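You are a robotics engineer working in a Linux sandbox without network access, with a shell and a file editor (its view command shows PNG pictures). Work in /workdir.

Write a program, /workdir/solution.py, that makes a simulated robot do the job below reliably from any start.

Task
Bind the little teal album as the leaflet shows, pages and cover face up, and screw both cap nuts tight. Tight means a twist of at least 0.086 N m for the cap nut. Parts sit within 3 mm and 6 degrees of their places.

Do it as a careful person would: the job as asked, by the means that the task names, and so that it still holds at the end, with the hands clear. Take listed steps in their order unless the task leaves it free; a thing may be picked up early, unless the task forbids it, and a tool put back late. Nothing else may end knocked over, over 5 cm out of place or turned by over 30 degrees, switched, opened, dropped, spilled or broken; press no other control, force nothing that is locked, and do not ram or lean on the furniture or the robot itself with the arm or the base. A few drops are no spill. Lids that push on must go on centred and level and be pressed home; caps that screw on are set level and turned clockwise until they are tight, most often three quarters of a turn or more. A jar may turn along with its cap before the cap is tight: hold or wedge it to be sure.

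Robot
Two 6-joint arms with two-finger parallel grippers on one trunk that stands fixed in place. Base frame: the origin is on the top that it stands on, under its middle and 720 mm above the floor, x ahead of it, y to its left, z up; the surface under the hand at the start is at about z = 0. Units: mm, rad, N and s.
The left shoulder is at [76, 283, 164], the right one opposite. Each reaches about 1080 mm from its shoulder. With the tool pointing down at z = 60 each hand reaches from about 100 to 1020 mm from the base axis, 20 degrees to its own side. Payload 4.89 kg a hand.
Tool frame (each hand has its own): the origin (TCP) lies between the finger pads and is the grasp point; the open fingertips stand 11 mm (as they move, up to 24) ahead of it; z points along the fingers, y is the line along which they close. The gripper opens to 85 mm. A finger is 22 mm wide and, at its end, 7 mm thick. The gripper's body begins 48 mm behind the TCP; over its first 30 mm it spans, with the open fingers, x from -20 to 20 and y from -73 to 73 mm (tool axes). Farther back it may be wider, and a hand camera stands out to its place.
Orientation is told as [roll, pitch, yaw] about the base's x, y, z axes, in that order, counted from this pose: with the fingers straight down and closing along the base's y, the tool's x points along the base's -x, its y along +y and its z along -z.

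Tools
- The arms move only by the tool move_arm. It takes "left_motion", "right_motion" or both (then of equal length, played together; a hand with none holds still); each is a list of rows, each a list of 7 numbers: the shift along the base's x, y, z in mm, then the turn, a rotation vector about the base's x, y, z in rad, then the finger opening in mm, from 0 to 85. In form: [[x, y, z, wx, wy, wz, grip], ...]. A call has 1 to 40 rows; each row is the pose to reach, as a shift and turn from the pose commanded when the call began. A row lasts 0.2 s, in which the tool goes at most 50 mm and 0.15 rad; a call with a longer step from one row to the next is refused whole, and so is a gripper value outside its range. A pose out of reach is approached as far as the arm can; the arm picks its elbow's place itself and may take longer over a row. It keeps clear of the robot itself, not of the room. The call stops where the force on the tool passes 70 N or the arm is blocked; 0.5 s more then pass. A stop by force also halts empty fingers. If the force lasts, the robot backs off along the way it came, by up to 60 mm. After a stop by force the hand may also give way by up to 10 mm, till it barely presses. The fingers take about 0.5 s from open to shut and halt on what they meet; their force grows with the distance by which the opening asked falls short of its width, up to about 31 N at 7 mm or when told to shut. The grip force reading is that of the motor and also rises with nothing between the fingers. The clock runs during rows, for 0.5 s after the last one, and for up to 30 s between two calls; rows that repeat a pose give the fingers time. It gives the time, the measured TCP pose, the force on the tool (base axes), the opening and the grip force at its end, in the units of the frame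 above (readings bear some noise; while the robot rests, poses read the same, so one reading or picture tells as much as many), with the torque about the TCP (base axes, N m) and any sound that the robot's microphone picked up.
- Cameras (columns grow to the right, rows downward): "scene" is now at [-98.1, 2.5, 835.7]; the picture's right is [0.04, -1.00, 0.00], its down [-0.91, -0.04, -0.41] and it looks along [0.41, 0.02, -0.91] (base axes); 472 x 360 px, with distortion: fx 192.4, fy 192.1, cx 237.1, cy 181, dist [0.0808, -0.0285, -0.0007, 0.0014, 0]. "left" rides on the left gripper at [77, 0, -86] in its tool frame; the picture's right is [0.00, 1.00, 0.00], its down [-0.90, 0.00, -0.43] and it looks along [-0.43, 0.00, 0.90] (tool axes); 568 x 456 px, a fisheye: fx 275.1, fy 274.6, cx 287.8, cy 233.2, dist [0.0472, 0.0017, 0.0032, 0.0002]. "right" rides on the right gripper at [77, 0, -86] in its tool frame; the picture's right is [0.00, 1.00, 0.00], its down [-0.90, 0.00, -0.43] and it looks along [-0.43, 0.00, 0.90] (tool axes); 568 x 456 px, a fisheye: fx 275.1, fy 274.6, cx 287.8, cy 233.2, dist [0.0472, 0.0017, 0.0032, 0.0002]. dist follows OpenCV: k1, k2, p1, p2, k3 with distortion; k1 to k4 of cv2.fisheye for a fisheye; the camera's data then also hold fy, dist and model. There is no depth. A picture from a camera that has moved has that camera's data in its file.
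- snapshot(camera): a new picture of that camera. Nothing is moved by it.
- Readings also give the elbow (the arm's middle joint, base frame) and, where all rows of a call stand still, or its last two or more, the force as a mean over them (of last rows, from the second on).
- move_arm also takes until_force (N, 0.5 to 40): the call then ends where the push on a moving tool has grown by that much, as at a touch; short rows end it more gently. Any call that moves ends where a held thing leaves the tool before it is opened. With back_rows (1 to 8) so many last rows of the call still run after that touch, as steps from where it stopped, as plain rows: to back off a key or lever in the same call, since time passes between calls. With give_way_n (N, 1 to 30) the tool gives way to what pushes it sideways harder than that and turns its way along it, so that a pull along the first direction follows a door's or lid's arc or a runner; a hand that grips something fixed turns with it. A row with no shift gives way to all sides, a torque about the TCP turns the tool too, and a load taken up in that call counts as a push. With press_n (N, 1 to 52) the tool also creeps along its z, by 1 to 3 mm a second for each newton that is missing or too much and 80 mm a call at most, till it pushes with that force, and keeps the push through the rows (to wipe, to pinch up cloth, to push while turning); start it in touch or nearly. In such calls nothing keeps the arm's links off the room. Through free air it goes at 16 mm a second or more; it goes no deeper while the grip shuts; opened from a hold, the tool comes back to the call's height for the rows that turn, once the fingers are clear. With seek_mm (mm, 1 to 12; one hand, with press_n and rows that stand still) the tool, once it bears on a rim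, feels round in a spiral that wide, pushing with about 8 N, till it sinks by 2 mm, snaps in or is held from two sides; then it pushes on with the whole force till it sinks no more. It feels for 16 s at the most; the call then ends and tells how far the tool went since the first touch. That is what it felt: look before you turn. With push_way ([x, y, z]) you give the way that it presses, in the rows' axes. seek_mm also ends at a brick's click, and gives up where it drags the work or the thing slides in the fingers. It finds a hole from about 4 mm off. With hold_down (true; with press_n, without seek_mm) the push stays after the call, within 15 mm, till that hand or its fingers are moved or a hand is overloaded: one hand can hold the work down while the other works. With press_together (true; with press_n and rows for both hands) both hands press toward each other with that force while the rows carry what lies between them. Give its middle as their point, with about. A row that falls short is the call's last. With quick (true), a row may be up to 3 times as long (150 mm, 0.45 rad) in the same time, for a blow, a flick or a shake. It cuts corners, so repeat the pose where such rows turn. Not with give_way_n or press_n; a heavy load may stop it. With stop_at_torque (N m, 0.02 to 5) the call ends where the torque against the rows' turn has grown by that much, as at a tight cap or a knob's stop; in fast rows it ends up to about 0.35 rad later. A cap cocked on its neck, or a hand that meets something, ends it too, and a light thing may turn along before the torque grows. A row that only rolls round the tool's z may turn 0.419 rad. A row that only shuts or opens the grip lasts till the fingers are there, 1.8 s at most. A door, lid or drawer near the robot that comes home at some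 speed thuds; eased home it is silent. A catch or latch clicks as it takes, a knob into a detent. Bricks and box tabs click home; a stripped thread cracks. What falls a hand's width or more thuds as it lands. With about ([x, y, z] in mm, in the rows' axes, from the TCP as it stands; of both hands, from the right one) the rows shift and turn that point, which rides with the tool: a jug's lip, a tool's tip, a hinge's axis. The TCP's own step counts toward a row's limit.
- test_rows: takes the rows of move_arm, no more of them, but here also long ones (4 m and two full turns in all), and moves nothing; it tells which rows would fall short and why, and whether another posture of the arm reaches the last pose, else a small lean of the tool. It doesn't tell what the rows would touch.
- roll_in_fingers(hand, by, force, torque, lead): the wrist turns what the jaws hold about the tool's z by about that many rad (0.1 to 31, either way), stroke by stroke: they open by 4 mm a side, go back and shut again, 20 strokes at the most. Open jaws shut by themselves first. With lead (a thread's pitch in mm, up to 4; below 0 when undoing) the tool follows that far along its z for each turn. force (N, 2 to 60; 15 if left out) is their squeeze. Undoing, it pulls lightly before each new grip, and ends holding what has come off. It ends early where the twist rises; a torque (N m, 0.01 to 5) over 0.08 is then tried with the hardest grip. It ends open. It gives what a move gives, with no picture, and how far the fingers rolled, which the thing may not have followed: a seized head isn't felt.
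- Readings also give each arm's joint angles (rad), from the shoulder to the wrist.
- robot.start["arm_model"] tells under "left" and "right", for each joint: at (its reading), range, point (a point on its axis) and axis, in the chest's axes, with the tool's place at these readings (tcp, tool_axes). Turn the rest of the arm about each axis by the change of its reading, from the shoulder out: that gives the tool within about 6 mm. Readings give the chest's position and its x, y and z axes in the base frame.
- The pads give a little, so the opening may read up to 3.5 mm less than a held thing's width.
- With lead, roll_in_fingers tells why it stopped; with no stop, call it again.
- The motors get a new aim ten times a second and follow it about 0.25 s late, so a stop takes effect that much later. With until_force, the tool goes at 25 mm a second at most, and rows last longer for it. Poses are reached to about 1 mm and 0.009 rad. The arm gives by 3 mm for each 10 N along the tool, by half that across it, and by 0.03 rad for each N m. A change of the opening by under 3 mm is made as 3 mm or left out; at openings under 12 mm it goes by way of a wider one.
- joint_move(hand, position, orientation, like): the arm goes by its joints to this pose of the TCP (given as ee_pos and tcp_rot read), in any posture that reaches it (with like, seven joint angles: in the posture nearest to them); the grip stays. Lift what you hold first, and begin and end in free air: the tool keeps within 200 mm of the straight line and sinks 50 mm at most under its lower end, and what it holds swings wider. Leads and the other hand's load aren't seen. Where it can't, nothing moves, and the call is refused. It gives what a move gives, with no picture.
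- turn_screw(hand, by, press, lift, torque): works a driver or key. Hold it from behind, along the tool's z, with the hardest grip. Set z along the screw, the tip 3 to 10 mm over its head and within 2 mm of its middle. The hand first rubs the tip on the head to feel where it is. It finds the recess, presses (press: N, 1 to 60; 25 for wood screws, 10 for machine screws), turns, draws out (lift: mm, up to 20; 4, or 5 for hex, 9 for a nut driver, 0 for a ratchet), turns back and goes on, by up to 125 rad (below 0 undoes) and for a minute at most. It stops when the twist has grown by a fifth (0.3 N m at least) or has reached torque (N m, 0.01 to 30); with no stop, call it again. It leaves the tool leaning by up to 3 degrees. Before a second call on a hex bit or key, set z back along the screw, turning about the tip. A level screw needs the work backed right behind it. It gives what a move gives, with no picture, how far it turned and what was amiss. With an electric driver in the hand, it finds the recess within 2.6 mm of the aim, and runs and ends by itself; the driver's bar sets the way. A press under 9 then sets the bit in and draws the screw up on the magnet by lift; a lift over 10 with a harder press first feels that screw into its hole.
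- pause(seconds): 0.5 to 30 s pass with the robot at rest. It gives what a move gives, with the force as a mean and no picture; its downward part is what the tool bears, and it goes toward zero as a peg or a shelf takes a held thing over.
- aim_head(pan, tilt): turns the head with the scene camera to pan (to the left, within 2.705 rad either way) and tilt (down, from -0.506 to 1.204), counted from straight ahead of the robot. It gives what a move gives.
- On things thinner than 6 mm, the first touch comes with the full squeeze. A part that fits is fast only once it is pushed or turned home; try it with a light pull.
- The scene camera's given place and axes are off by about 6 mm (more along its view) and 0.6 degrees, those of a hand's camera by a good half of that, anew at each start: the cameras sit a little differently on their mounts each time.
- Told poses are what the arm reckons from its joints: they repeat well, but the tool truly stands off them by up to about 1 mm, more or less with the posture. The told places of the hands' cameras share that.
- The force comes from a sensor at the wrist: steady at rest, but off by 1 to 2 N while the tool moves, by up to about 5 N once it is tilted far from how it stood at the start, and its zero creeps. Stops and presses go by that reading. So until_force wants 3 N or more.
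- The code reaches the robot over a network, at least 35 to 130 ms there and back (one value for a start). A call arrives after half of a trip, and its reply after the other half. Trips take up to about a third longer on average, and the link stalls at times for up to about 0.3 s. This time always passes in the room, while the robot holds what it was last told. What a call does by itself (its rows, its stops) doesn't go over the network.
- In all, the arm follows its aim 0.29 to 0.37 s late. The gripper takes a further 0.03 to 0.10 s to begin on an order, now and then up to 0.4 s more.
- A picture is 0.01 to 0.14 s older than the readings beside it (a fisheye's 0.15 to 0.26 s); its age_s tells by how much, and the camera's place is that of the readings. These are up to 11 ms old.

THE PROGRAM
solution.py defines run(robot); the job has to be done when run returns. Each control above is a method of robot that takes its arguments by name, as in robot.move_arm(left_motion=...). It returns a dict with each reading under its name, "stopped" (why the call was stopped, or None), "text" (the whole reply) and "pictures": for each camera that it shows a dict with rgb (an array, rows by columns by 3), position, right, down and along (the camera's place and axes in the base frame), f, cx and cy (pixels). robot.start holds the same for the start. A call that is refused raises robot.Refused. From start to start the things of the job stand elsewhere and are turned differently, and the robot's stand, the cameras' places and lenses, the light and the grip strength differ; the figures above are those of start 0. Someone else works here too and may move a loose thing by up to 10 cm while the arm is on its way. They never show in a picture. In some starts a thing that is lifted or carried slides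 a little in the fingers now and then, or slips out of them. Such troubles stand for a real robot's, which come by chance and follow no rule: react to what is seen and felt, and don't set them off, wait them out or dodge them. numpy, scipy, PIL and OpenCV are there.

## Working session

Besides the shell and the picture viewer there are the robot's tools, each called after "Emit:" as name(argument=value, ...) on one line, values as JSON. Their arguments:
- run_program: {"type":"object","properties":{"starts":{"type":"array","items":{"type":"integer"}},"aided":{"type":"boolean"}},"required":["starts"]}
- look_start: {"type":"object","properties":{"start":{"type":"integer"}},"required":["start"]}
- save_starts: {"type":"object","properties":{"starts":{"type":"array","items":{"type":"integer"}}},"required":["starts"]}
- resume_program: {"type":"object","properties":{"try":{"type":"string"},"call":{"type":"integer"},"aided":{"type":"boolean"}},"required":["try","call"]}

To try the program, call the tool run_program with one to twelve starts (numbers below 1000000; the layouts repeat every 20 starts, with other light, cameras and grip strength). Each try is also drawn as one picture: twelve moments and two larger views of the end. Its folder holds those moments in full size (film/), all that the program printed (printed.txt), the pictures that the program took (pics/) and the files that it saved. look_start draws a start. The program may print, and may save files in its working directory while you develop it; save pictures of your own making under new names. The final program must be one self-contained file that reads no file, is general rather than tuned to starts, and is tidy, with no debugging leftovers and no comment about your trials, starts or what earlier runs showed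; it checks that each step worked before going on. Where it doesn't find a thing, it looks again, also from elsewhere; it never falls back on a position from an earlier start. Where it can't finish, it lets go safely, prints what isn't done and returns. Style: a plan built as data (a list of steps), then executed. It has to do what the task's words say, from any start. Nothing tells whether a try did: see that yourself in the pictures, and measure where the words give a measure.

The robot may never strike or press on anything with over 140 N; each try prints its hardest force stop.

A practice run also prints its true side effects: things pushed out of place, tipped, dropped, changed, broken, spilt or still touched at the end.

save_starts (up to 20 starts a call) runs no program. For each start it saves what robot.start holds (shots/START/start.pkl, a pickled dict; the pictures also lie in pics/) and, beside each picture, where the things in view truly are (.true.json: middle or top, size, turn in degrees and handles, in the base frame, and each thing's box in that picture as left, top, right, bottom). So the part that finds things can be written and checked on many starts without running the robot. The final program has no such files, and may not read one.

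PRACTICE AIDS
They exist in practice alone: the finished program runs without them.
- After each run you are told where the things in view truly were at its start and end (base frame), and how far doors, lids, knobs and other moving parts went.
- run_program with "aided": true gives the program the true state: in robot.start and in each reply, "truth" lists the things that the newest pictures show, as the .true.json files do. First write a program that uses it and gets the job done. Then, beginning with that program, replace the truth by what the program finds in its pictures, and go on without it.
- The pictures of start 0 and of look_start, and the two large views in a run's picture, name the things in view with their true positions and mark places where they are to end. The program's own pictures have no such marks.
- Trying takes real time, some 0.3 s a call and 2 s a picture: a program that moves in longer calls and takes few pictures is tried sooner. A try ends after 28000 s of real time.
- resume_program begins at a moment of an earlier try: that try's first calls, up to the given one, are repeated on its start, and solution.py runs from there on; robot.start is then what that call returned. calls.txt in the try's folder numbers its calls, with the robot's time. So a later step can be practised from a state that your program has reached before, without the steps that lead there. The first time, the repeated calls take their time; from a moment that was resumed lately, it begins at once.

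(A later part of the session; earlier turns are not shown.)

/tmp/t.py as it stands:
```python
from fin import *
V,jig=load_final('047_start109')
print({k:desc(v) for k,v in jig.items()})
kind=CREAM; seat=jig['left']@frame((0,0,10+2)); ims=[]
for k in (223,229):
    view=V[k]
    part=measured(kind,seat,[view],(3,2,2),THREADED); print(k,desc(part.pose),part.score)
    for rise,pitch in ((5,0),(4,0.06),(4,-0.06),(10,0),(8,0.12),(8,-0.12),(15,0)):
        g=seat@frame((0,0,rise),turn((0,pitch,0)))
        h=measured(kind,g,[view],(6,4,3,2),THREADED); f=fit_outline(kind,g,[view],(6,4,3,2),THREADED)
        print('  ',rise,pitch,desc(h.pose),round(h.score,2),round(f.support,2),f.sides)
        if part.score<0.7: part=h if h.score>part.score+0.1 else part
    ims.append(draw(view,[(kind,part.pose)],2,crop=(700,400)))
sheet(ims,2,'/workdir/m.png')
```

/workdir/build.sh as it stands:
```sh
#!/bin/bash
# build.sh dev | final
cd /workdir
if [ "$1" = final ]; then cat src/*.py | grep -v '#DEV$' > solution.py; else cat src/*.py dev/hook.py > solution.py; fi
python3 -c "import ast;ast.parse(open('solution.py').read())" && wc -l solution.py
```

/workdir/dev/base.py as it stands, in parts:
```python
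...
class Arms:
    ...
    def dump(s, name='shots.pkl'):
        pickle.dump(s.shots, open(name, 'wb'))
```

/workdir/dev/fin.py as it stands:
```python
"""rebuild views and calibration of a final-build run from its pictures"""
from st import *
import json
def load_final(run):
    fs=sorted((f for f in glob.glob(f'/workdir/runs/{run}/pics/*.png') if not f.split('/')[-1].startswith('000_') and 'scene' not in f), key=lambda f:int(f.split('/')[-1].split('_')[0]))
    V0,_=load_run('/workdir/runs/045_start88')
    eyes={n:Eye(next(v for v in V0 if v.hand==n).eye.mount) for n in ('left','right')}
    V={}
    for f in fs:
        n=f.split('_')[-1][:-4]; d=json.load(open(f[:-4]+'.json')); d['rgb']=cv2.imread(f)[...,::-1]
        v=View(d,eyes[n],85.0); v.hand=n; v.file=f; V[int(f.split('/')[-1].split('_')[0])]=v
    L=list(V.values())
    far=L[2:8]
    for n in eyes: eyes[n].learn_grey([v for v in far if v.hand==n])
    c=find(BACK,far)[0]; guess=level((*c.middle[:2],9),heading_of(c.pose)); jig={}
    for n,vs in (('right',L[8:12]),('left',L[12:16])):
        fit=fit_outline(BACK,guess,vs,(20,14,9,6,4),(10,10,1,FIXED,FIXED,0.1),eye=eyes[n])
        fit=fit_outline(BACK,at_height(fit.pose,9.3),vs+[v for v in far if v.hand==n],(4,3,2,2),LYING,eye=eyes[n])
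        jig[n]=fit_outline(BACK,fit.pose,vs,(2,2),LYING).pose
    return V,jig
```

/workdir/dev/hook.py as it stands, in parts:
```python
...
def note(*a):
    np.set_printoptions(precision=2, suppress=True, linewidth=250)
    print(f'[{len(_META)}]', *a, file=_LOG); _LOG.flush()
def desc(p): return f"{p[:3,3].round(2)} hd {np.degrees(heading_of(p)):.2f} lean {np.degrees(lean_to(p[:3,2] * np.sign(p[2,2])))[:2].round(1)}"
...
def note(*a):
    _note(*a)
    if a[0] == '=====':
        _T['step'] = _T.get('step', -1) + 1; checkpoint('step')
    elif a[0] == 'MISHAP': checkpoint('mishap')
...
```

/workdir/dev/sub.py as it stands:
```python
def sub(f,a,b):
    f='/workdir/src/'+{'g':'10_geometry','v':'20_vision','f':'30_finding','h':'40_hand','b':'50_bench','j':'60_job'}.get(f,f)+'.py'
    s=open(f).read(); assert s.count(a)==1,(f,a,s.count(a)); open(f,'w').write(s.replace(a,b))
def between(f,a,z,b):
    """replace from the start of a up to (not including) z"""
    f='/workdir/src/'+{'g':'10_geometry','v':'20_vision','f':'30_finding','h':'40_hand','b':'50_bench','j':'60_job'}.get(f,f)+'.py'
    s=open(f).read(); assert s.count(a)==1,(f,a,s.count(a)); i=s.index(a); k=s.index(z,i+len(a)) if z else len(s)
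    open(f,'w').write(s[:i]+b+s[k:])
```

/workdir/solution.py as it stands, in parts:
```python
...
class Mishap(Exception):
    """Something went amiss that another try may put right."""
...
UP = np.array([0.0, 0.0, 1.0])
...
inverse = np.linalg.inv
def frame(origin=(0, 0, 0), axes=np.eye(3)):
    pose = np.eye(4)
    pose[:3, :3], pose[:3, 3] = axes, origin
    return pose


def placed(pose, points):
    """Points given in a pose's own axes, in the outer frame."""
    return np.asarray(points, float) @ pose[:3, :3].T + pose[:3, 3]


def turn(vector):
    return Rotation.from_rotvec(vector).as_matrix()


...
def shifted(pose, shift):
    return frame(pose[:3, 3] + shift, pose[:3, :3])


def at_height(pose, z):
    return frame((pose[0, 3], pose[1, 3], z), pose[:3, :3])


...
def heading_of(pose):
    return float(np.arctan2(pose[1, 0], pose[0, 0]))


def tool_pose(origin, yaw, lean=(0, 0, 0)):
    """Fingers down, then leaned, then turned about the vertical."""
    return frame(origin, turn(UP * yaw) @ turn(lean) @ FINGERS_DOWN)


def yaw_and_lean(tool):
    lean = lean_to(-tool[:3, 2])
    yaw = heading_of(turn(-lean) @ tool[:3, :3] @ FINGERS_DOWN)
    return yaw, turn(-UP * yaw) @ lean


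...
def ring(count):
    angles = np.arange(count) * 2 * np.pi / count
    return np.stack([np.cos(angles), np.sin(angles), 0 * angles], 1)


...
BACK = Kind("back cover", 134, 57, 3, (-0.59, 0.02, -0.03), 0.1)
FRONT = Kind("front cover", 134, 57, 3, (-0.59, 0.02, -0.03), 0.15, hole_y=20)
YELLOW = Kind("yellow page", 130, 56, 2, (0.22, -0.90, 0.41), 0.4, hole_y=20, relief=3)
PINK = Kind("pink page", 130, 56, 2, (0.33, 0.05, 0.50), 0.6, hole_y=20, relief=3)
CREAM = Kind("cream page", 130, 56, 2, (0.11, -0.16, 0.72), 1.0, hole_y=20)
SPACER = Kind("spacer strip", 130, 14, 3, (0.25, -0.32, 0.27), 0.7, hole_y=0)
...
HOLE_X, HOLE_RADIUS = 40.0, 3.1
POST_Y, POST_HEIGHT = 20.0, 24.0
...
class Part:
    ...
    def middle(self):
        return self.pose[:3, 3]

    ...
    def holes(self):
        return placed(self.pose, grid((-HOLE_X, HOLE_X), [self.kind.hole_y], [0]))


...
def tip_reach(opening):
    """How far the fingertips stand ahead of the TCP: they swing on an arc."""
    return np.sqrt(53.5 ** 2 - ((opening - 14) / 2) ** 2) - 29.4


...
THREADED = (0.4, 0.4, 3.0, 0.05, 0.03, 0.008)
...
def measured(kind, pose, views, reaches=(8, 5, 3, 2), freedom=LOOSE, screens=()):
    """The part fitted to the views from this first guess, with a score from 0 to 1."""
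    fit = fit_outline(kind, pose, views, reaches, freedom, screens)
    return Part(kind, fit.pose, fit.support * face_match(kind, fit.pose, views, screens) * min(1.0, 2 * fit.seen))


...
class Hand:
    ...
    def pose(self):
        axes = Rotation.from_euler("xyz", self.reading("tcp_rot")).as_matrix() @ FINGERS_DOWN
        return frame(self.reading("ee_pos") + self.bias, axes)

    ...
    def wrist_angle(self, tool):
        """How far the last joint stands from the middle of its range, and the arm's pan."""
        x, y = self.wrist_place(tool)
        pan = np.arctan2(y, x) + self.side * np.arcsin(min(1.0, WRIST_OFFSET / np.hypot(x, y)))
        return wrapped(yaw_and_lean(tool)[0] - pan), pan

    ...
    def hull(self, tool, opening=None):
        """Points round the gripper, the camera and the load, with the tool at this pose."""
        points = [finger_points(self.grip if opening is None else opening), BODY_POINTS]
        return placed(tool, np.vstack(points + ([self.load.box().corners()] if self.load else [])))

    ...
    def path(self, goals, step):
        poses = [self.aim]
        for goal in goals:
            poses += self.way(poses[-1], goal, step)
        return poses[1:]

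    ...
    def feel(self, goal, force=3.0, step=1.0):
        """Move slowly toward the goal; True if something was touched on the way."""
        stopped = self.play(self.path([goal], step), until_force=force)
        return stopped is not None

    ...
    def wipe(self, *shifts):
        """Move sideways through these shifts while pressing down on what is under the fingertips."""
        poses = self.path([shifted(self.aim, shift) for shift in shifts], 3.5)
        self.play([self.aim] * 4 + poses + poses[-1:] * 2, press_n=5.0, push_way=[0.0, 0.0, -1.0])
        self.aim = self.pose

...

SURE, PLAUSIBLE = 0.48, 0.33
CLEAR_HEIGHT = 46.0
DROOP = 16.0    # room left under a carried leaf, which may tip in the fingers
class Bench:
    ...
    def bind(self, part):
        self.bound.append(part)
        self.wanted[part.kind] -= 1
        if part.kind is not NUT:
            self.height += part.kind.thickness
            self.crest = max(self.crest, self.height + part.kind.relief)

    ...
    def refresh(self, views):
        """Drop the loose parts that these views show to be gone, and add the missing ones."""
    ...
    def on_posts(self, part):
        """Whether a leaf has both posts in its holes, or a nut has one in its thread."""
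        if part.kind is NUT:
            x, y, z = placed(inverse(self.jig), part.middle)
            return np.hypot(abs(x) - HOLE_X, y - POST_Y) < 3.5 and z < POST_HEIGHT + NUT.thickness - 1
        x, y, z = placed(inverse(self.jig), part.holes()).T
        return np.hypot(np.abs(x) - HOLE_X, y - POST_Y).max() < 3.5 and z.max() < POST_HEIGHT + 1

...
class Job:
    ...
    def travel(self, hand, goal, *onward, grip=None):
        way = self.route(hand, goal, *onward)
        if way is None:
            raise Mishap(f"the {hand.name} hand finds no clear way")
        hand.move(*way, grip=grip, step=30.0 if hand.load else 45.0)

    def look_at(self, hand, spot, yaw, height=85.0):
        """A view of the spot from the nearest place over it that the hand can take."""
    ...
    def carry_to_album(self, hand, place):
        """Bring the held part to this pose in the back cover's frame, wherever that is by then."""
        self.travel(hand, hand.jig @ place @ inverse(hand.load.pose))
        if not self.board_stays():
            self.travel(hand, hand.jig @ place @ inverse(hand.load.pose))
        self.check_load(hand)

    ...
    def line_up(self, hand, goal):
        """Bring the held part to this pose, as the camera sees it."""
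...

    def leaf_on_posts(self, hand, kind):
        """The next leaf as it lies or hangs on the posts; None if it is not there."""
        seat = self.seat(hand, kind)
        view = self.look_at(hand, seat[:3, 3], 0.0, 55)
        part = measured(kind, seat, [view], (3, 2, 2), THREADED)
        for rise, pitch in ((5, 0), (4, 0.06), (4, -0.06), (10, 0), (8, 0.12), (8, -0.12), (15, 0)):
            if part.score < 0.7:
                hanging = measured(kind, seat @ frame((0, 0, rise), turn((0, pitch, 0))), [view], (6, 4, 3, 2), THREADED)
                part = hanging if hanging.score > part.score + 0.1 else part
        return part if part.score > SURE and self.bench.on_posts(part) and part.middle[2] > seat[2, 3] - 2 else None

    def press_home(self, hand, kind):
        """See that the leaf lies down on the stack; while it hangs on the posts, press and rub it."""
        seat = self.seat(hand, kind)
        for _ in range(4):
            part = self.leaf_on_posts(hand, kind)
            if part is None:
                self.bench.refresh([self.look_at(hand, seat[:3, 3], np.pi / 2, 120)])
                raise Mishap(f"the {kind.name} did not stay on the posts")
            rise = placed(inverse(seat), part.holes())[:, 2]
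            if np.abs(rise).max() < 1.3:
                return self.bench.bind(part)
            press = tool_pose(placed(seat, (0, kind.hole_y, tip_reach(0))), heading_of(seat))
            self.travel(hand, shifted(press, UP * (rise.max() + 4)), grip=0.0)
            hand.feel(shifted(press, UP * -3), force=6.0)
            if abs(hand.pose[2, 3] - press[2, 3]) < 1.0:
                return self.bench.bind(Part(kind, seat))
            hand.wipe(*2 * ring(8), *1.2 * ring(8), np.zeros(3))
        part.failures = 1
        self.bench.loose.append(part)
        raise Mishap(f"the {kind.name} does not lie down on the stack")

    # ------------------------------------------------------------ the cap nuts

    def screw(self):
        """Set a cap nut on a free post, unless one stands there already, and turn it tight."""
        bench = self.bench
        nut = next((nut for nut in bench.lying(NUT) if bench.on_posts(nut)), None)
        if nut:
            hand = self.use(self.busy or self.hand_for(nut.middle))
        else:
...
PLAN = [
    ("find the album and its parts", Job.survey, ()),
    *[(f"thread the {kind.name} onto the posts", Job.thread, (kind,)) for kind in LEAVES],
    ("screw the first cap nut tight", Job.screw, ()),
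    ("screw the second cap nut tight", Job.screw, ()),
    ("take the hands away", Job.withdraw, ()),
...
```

```bash
cd /workdir && cp /tmp/t.py dev/t109.py && python3 dev/t109.py
```

```text
{'right': '[300.39  35.14   9.3 ] hd -90.15 lean [0. 0.]', 'left': '[300.79  34.87   9.3 ] hd -90.11 lean [-0.  0.]'}
223 [300.72  34.69  21.86] hd -90.13 lean [-0.24  5.42] 0.5466360856269112
   5 0 [300.66  34.71  22.03] hd -90.16 lean [-0.28  5.56] 0.57 0.62 [0.31 0.9  0.45 0.55 0.92 0.67]
   4 0.06 [300.74  34.7   21.98] hd -89.89 lean [0.18 5.72] 0.62 0.64 [0.41 0.87 0.36 0.45 0.92 0.83]
   4 -0.06 [300.6   34.73  22.09] hd -90.43 lean [-0.67  5.48] 0.57 0.6 [0.28 0.9  0.45 0.55 0.75 0.67]
   10 0 [300.55  34.62  22.12] hd -90.17 lean [-0.25  5.42] 0.55 0.57 [0.22 0.9  0.45 0.55 0.83 0.5 ]
   8 0.12 [300.59  34.98  22.68] hd -89.84 lean [0.4 6.6] 0.53 0.55 [0.31 0.87 0.   0.36 0.75 0.83]
   8 -0.12 [300.42  34.48  22.21] hd -90.72 lean [-0.92  5.28] 0.53 0.58 [0.28 0.9  0.45 1.   0.5  0.33]
   15 0 [300.82  34.91  39.29] hd -90.01 lean [ 0.27 -1.73] 0.0 0.11 [0.22 0.   0.   0.   0.17 0.17]
229 [300.73  34.52  21.48] hd -90.19 lean [-0.45  5.17] 0.5871559633027523
   5 0 [300.64  34.49  21.56] hd -90.21 lean [-0.5   5.08] 0.57 0.6 [0.22 0.94 0.45 0.55 0.75 0.75]
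   4 0.06 [300.68  34.52  21.67] hd -89.97 lean [-0.04  5.44] 0.59 0.59 [0.22 0.9  0.36 0.36 0.83 0.92]
   4 -0.06 [300.6  34.5  21.6] hd -90.49 lean [-0.92  5.  ] 0.4 0.57 [0.19 0.94 0.45 0.55 0.58 0.75]
   10 0 [300.91  35.1   27.73] hd -90.22 lean [1.99 1.05] 0.05 0.21 [0.19 0.03 0.   1.   0.33 0.08]
   8 0.12 [300.52  35.03  22.88] hd -89.82 lean [0.35 7.27] 0.56 0.56 [0.25 0.94 0.   0.36 0.67 0.92]
   8 -0.12 [300.53  34.16  21.44] hd -90.71 lean [-1.08  4.56] 0.41 0.55 [0.16 0.9  0.55 0.91 0.5  0.42]
   15 0 [300.77  34.87  38.82] hd -90.03 lean [-0.17 -2.2 ] 0.0 0.13 [0.28 0.   0.   0.   0.17 0.17]
```

```bash
cd /workdir && grep -H "on posts?" runs/0[34]*/log.txt | sed -E 's/ +/ /g; s/runs.//; s/.log.txt//' | awk '{for(i=1;i<=NF;i++) if($i=="rise") s=$(i-1); if(s>0.35 && s<0.82) print}' | cut -c1-150; cat dev/drop.py
```

```text
032_start12:[66] on posts? [300.22 -65.03 24.56] hd -90.31 lean [-0.1 -0.1] 0.8 rise [0.33 0.48]
032_start17:[75] on posts? [300.66 -64.85 24.57] hd -90.21 lean [ 0.6 -0.5] 0.81 rise [0.95 0.11]
032_start20:[95] on posts? [250.39 -14.54 13.89] hd -90.16 lean [3.6 9.6] 0.48 rise [-2.77 -7.75]
032_start20:[97] on posts? [250.38 -14.38 13.95] hd -90.17 lean [3.7 9.2] 0.5 rise [-2.44 -7.64]
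032_start21:[60] on posts? [300.98 -65.64 24.85] hd -90.22 lean [ 0.1 -0.8] 0.81 rise [0.6 0.47]
032_start25:[82] on posts? [299.68 -65.71 24.62] hd -90.10 lean [-1. -0.7] 0.81 rise [0.07 1.44]
032_start30:[62] on posts? [300.42 -65.4 24.46] hd -89.95 lean [ 0. -0.1] 0.8 rise [0.44 0.37]
032_start35:[72] on posts? [299.71 -15.15 24.47] hd -89.74 lean [ 0.1 -0.4] 0.79 rise [0.16 0.03]
032_start38:[76] on posts? [299.43 -64.51 24.1 ] hd -89.94 lean [ 0.3 -0.8] 0.8 rise [0.5 0.08]
032_start7:[74] on posts? [300.37 -65.27 23.93] hd -90.00 lean [ 0. -0.] 0.79 rise [0.06 0.02]
032_start8:[66] on posts? [299.62 -65.32 24.78] hd -89.96 lean [ 0.1 -0.5] 0.81 rise [0.94 0.8 ]
036_start20:[71] on posts? [249.82 -14.49 24.24] hd -90.00 lean [ 0.3 -0.1] 0.81 rise [0.51 0.07]
036_start41:[67] on posts? [299.84 -65.22 24.06] hd -90.17 lean [ 0.1 -0.5] 0.81 rise [ 0.13 -0.07]
036_start43:[79] on posts? [300.01 -65.31 24.21] hd -90.45 lean [ 0. -0.5] 0.78 rise [0.31 0.28]
036_start44:[71] on posts? [299.5 -65.57 23.98] hd -90.01 lean [-0.2 -0. ] 0.79 rise [0.28 0.5 ]
036_start46:[83] on posts? [299.83 -64.13 24.63] hd -90.10 lean [ 0.1 -0.5] 0.81 rise [0.66 0.57]
036_start54:[69] on posts? [299.25 -64.95 24.33] hd -90.14 lean [-0.2 -0.4] 0.81 rise [-0.05 0.21]
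036_start7:[100] on posts? [299.98 -65.11 24.45] hd -90.04 lean [-0.1 -0. ] 0.79 rise [0.28 0.44]
037_start43:[87] on posts? [300.42 -65.87 24.62] hd -90.51 lean [ 0. -0.4] 0.8 rise [0.66 0.65]
037_start47:[71] on posts? [300.24 -65.59 24.82] hd -90.40 lean [ 0.1 -0.1] 0.77 rise [0.66 0.47]
037_start55:[84] on posts? [298.41 10.14 24.01] hd -89.95 lean [ 0.1 -0.5] 0.8 rise [ 0.17 -0.03]
037_start56:[96] on posts? [246.38 11.11 24.54] hd -90.15 lean [ 0.3 -0.3] 0.81 rise [0.69 0.21]
038_start61:[78] on posts? [299.32 -65.16 24.38] hd -90.10 lean [-0.1 -0.7] 0.79 rise [0.17 0.26]
038_start63:[74] on posts? [299.95 -65.54 23.93] hd -90.23 lean [-0.2 -0.6] 0.8 rise [0.19 0.52]
038_start64:[77] on posts? [299.56 -64.29 24.81] hd -90.09 lean [ 0.2 -0.3] 0.81 rise [0.98 0.65]
038_start65:[80] on posts? [299.99 -65.37 24.68] hd -90.23 lean [-0.1 -0.4] 0.8 rise [0.44 0.62]
038_start66:[68] on posts? [299.97 -65.26 24.63] hd -89.90 lean [-0.2 -0.3] 0.81 rise [0.36 0.69]
038_start68:[81] on posts? [299.76 -64.29 24.63] hd -90.05 lean [ 0.3 -0.3] 0.76 rise [0.82 0.45]
039_start72:[111] on posts? [299.33 -65.05 23.99] hd -90.28 lean [-0. -1.1] 0.81 rise [0.35 0.4 ]
039_start73:[70] on posts? [319.83 -64.61 17.01] hd -90.35 lean [-0.2 -3.8] 0.39 rise [-1.98 -1.8 ]
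039_start74:[72] on posts? [320.12 -64.54 17.68] hd -90.30 lean [-0.1 -5.4] 0.4 rise [-1.56 -1.48]
039_start74:[116] on posts? [299.51 -64.51 24.41] hd -89.74 lean [ 0.3 -0.5] 0.81 rise [0.53 0.04]
039_start75:[121] on posts? [299.95 -14.54 24.79] hd -90.00 lean [-0.3 -0.4] 0.8 rise [0.28 0.75]
039_start76:[91] on posts? [270.72 -15.8 17.34] hd -90.03 lean [-0.2 -5.4] 0.42 rise [-1.87 -1.64]
039_start77:[69] on posts? [321.08 -65.44 16.89] hd -90.08 lean [-0.4 -4.4] 0.36 rise [-2.3 -1.71]
039_start77:[116] on posts? [299.72 -64.49 24.77] hd -90.11 lean [-0. -0.6] 0.8 rise [0.84 0.9 ]
042_start70:[121] on posts? [299.35 -64.2 24.27] hd -90.06 lean [ 0.1 -1. ] 0.76 rise [0.62 0.43]
042_start73:[67] on posts? [320.19 -64.49 16.8 ] hd -90.25 lean [-0.6 -6.1] 0.36 rise [-2.19 -1.42]
042_start74:[69] on posts? [319.84 -64.69 17.41] hd -89.97 lean [-0.1 -5.5] 0.36 rise [-1.94 -1.85]
042_start74:[127] on posts? [299.37 -64.64 24.24] hd -89.90 lean [ 0.1 -0.1] 0.79 rise [ 0.07 -0.08]
042_start76:[68] on posts? [271.11 -15.91 17.64] hd -90.14 lean [ 0.2 -5.3] 0.42 rise [-1.3 -1.61]
042_start76:[75] on posts? [271.22 -15.85 17.29] hd -90.15 lean [ 0.2 -4.7] 0.41 rise [-1.65 -1.98]
042_start76:[115] on posts? [249.3 -14.55 24.42] hd -90.07 lean [-0.1 -1.2] 0.73 rise [0.56 0.68]
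042_start77:[69] on posts? [320.79 -65.56 17.3 ] hd -90.07 lean [-0.5 -6.3] 0.37 rise [-1.98 -1.22]
042_start77:[112] on posts? [299.56 -64.44 23.96] hd -89.97 lean [ 0. -0.3] 0.81 rise [0.2 0.15]
042_start78:[125] on posts? [299.79 -64.82 24.81] hd -90.25 lean [-0.1 -0. ] 0.78 rise [0.32 0.52]
043_start79:[23] on posts? [302.03 -65.05 23.36] hd -89.83 lean [ 0.4 -15.5] 0.62 rise [17.95 17.44]
043_start79:[25] on posts? [302.06 -65. 23.86] hd -89.89 lean [ 0.3 -14.4] 0.56 rise [18.07 17.62]
043_start79:[125] on posts? [301.72 -65.71 24.98] hd -90.47 lean [ 0.2 -0.2] 0.79 rise [1.18 0.94]
043_start81:[127] on posts? [300.36 -64.98 24.6 ] hd -90.18 lean [ 0.1 -0.1] 0.79 rise [0.52 0.34]
043_start82:[116] on posts? [299.9 -65.22 24.6 ] hd -90.15 lean [-0.2 -0.8] 0.81 rise [0.36 0.6 ]
043_start84:[78] on posts? [320.81 -65.88 17.18] hd -90.13 lean [-0. -5.3] 0.37 rise [-1.84 -1.8 ]
043_start85:[74] on posts? [319.58 -63.91 17.15] hd -89.79 lean [ 0.1 -6.1] 0.39 rise [-1.89 -2.01]
043_start86:[74] on posts? [320.1 -64.27 17.37] hd -90.10 lean [ 0.3 -5.9] 0.39 rise [-1.52 -1.94]
043_start86:[124] on posts? [299.51 -65.48 24.36] hd -89.82 lean [ 0. -0.5] 0.77 rise [0.82 0.82]
043_start87:[86] on posts? [299.97 -63.8 17.33] hd -89.91 lean [ 0.2 -1.7] 0.47 rise [-2.91 -3.24]
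043_start87:[115] on posts? [299.13 -65.45 24.26] hd -90.09 lean [ 0.4 -0.7] 0.76 rise [0.66 0.15]
044_start84:[1] on posts? [320.83 -65.93 17.13] hd -90.18 lean [-0.2 -5.2] 0.38 rise [-2.01 -1.73]
045_start88:[73] on posts? [300.12 -64.92 24.88] hd -90.23 lean [-0.3 -0.3] 0.79 rise [0.62 0.98]
045_start91:[72] on posts? [300.07 -64.92 24.95] hd -89.92 lean [ 0.4 -0.8] 0.8 rise [1.18 0.68]
045_start92:[69] on posts? [299.74 -65.67 23.99] hd -90.28 lean [-0.3 -0.9] 0.81 rise [0.41 0.76]
045_start94:[69] on posts? [299.91 -65.25 24.6 ] hd -90.13 lean [-0.1 -0.4] 0.79 rise [0.39 0.49]
045_start97:[53] on posts? [321.34 -64.21 25.84] hd -89.46 lean [-4.2 1.6] 0.8 rise [3.21 9.08]
045_start97:[104] on posts? [301.16 -64.25 24.96] hd -89.95 lean [ 0.6 -0.6] 0.81 rise [0.9 0.01]

_carry = Job.carry_to_album
_DROPS = {}
def _drop_carry(self, hand, place):
    rng = _T.setdefault('rng', np.random.default_rng(int(abs(self.robot.start['left_ee_pos'][0]) * 10 + self.robot.start['pictures']['left']['f'] * 1000)))
    step = _T['step']; _DROPS[step] = _DROPS.get(step, 0) + 1
    if _DROPS[step] > 1:
        return _carry(self, hand, place)
    goal = hand.jig @ place @ inverse(hand.load.pose)
    way = self.route(hand, goal)
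    poses = hand.path(way, 8.0)
    near = [i for i, p in enumerate(poses) if np.linalg.norm((p - goal)[:2, 3]) < 120]
    i = rng.choice(near) if rng.random() < 0.6 else rng.integers(len(poses))
    spot = poses[i]
    if rng.random() < 0.6:
        for _ in range(20):
            other = frame(spot[:3, 3] + (*rng.uniform(-45, 45, 2), 0), turn(UP * rng.uniform(-0.5, 0.5)) @ spot[:3, :3])
            if self.bench.allows(hand, other, spare=4) and self.route(hand, other):
                spot = other; break
    self.travel(hand, spot)
    note('DROP', hand.load.kind.name, desc(inverse(hand.jig) @ spot @ hand.load.pose))
    hand.set_grip(hand.load.kind.width + 10)
    raise Mishap('dropped on purpose')
Job.carry_to_album = _drop_carry
_thread = Job.thread
def _posts_first(self, kind):
    if kind in (YELLOW, FRONT) and _DROPS.get(_T['step'], 0) == 0:
        hand = self.use(self.hand_for(self.locate(kind).middle)); jig = hand.jig; self.find_posts(hand); hand.jig = jig
    return _thread(self, kind)
for _i, (_n, _f, _a) in enumerate(PLAN):
    if _f is _thread: PLAN[_i] = (_n, _posts_first, _a)
```

```bash
cd /workdir && python3 - <<'E'
import sys; sys.path.insert(0,'dev')
from sub import *
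between('j','    def leaf_on_posts(','    # ------------------------------------------------------------ the cap nuts','''    def leaf_on_posts(self, hand, kind):
        """The next leaf as it lies or hangs on the posts; None if it is not there. From one
        side alone, a leaf that lies beside the posts can look as if it were on them."""
        seat = self.seat(hand, kind)
        views = [self.look_at(hand, seat[:3, 3], yaw, 55) for yaw in (np.copysign(np.pi / 2, yaw_and_lean(hand.aim)[0]), 0.0)]
        part = measured(kind, seat, views, (3, 2, 2), THREADED)
        for rise, pitch in ((5, 0), (4, 0.06), (4, -0.06), (10, 0), (8, 0.12), (8, -0.12), (15, 0)):
            if part.score < 0.7:
                hanging = measured(kind, seat @ frame((0, 0, rise), turn((0, pitch, 0))), views, (6, 4, 3, 2), THREADED)
                part = hanging if hanging.score > part.score + 0.1 else part
        note("on posts?", desc(part.pose), round(part.score, 2), "rise", placed(inverse(seat), part.holes())[:, 2])  #DEV
        return part if part.score > SURE and self.bench.on_posts(part) and part.middle[2] > seat[2, 3] - 2 else None

    def press_home(self, hand, kind):
        """See that the leaf lies down on the stack; while it hangs on the posts, press and rub it."""
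        seat, felt_down = self.seat(hand, kind), False
        for _ in range(5):
            part = self.leaf_on_posts(hand, kind)
            if part is None:
                self.bench.refresh([self.look_at(hand, seat[:3, 3], np.pi / 2, 120)])
                raise Mishap(f"the {kind.name} did not stay on the posts")
            rise = placed(inverse(seat), part.holes())[:, 2]
            if part.score > CERTAIN and np.abs(rise).max() < (2.6 if felt_down else 1.3):
                return self.bench.bind(part)
            press = tool_pose(placed(seat, (0, kind.hole_y, tip_reach(0))), heading_of(seat))
            self.travel(hand, shifted(press, UP * (rise.max() + 4)), grip=0.0)
            hand.feel(shifted(press, UP * -3), force=6.0)
            felt_down = abs(hand.pose[2, 3] - press[2, 3]) < 1.0
            if not felt_down:
                hand.wipe(*2 * ring(8), *1.2 * ring(8), np.zeros(3))
        part.failures = 1
        self.bench.loose.append(part)
        raise Mishap(f"the {kind.name} does not lie down on the stack")

''')
sub('b','SURE, PLAUSIBLE = 0.48, 0.33','CERTAIN, SURE, PLAUSIBLE = 0.62, 0.48, 0.33')
E
cat > dev/miss.py <<'E'

_lower = Job.lower_onto_posts
_N = {}
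def _miss(self, hand):
    rng = _T.setdefault('rng', np.random.default_rng(int(abs(self.robot.start['left_ee_pos'][0]) * 10 + self.robot.start['pictures']['left']['f'] * 1000)))
    step = _T['step']; _N[step] = _N.get(step, 0) + 1
    if _N[step] > 1:
        return _lower(self, hand)
    load = hand.load; kind = load.kind
    seats = [self.seat(hand, kind) @ frame(axes=turn(UP * a)) for a in ((0, np.pi) if kind is SPACER else (0,))]
    seat = min(seats, key=lambda seat: abs(hand.wrist_angle(seat @ inverse(load.pose))[0]))
    over = at_height(inverse(hand.jig) @ seat, POST_HEIGHT + kind.thickness + 2.5)
    mode = rng.choice(['beside', 'onehole', 'ontop', 'half'], p=[0.35, 0.3, 0.2, 0.15])
    side = rng.choice([-1, 1]); pivot = frame((side * HOLE_X, POST_Y, 0))
    if mode == 'beside': off = frame((rng.uniform(-5, 5), -rng.uniform(11.2, 14), 0))
    elif mode == 'ontop': off = frame((side * rng.uniform(4, 8), rng.uniform(-3, 3), 0))
    else: off = pivot @ frame(axes=turn(UP * side * (rng.uniform(0.145, 0.17) if mode == 'onehole' else rng.uniform(0.05, 0.08)))) @ inverse(pivot)
    note('MISS', mode, kind.name, desc(off))
    over = off @ over
    self.carry_to_album(hand, shifted(over, UP * (DROOP + 12)))
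    self.line_up(hand, hand.jig @ over)
    hand.feel(shifted(hand.aim, UP * (hand.jig[2, 3] + self.bench.crest + 0.8 - hand.hull(hand.pose)[:, 2].min())))
Job.lower_onto_posts = _miss
del PLAN[7:9]
E
cat > dev/truth.py <<'E'

_NAMES = {BACK: 'back cover', FRONT: 'front cover', YELLOW: 'yellow album page', PINK: 'pink album page', CREAM: 'cream album page', SPACER: 'spacer strip'}
_CASES = []
_lop = Job.leaf_on_posts
def _hook_lop(self, hand, kind):
    part = _lop(self, hand, kind)
    seat = self.seat(hand, kind)
    things = self.robot.snapshot(camera=hand.name).get('truth', [])
    things = things['things'] if isinstance(things, dict) else things
    near = [t for t in things if t['name'] == _NAMES[kind] and np.linalg.norm(np.array(t['centre'][:2]) - seat[:2, 3]) < 60]
    near.sort(key=lambda t: -t['centre'][2])
    note('TRUE', kind.name, [(t['centre'], t['yaw'], t['tilt']) for t in near], 'seat', seat[:3, 3], 'ACCEPT' if part else 'reject')
    _CASES.append(dict(n=len(_META), kind=kind.name, seat=seat, near=near, height=self.bench.height, pics=len(_CASES)))
    _pickle.dump(_CASES, open('cases.pkl', 'wb'))
    return part
Job.leaf_on_posts = _hook_lop
E
./build.sh dev && cat dev/truth.py dev/miss.py >> solution.py && python3 -c "import ast;ast.parse(open('solution.py').read())"
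```

```text
1959 solution.py
```

```bash
cd /workdir && ls runs/047_start117/pics | grep png | tr '\n' ' ' | cut -c1-2600
```

```text
000_left.png 000_right.png 000_scene.png 002_left.png 005_right.png 007_left.png 009_left.png 012_left.png 016_right.png 018_right.png 020_right.png 023_right.png 025_right.png 029_right.png 031_right.png 039_left.png 042_left.png 046_left.png 048_left.png 059_right.png 064_right.png 071_right.png 074_left.png 075_right.png 078_right.png 080_right.png 082_right.png 085_right.png 091_right.png 094_right.png 098_right.png 103_right.png 111_left.png 115_right.png 121_left.png 124_left.png 129_left.png 135_left.png 139_right.png 140_left.png 142_left.png 144_left.png 146_left.png 149_left.png 151_left.png 156_right.png 159_left.png 162_left.png 168_right.png 173_left.png 179_left.png 184_left.png 188_right.png 189_left.png 191_left.png 193_left.png 195_left.png 197_left.png 200_left.png 202_left.png 205_left.png 208_left.png 210_left.png 212_left.png 214_left.png 217_left.png 219_left.png 223_left.png 225_left.png 228_left.png 230_left.png 236_left.png 241_right.png 244_right.png 250_right.png 255_right.png 260_left.png 261_right.png 263_right.png 265_right.png 270_right.png 276_left.png 289_left.png 290_right.png 293_left.png 298_left.png 301_left.png 306_left.png 314_right.png 317_left.png 329_left.png 330_right.png 333_left.png 337_left.png 342_left.png 347_left.png 353_left.png 354_right.png 367_left.png 372_left.png 379_left.png 382_right.png 383_left.png 385_left.png 387_left.png 392_left.png 400_left.png 407_left.png 415_left.png 422_right.png 428_right.png 432_right.png 435_right.png 440_right.png 445_right.png 446_left.png 457_right.png 462_right.png 468_right.png 471_left.png 472_right.png 474_right.png 477_right.png 482_right.png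 485_right.png 490_right.png 495_right.png 498_left.png 499_right.png 501_right.png 503_right.png 509_right.png 512_right.png 515_right.png 520_right.png 525_right.png 528_left.png 529_right.png 530_right.png 532_right.png 535_right.png 560_right.png 563_right.png 566_right.png 569_right.png 574_right.png 579_right.png 580_left.png 591_right.png 594_right.png 600_right.png 605_right.png 608_left.png 609_right.png 610_right.png 612_right.png 615_right.png 638_right.png 641_right.png 
```

```bash
cd /workdir && python3 - <<'E'
import cv2,numpy as np
t=[]
for n in ['193_left','202_left','230_left','236_left','270_right','276_left','301_left','347_left','379_left','387_left','392_left','400_left','407_left','415_left','422_right','482_right']:
    im=cv2.imread(f'runs/047_start117/pics/{n}.png')[70:370,90:480]
    cv2.putText(im,n,(5,15),0,0.5,(0,255,255),1); t.append(im)
cv2.imwrite('m.png',np.vstack([np.hstack(t[i:i+4]) for i in (0,4,8,12)]))
E
```

```text
(no output)
```

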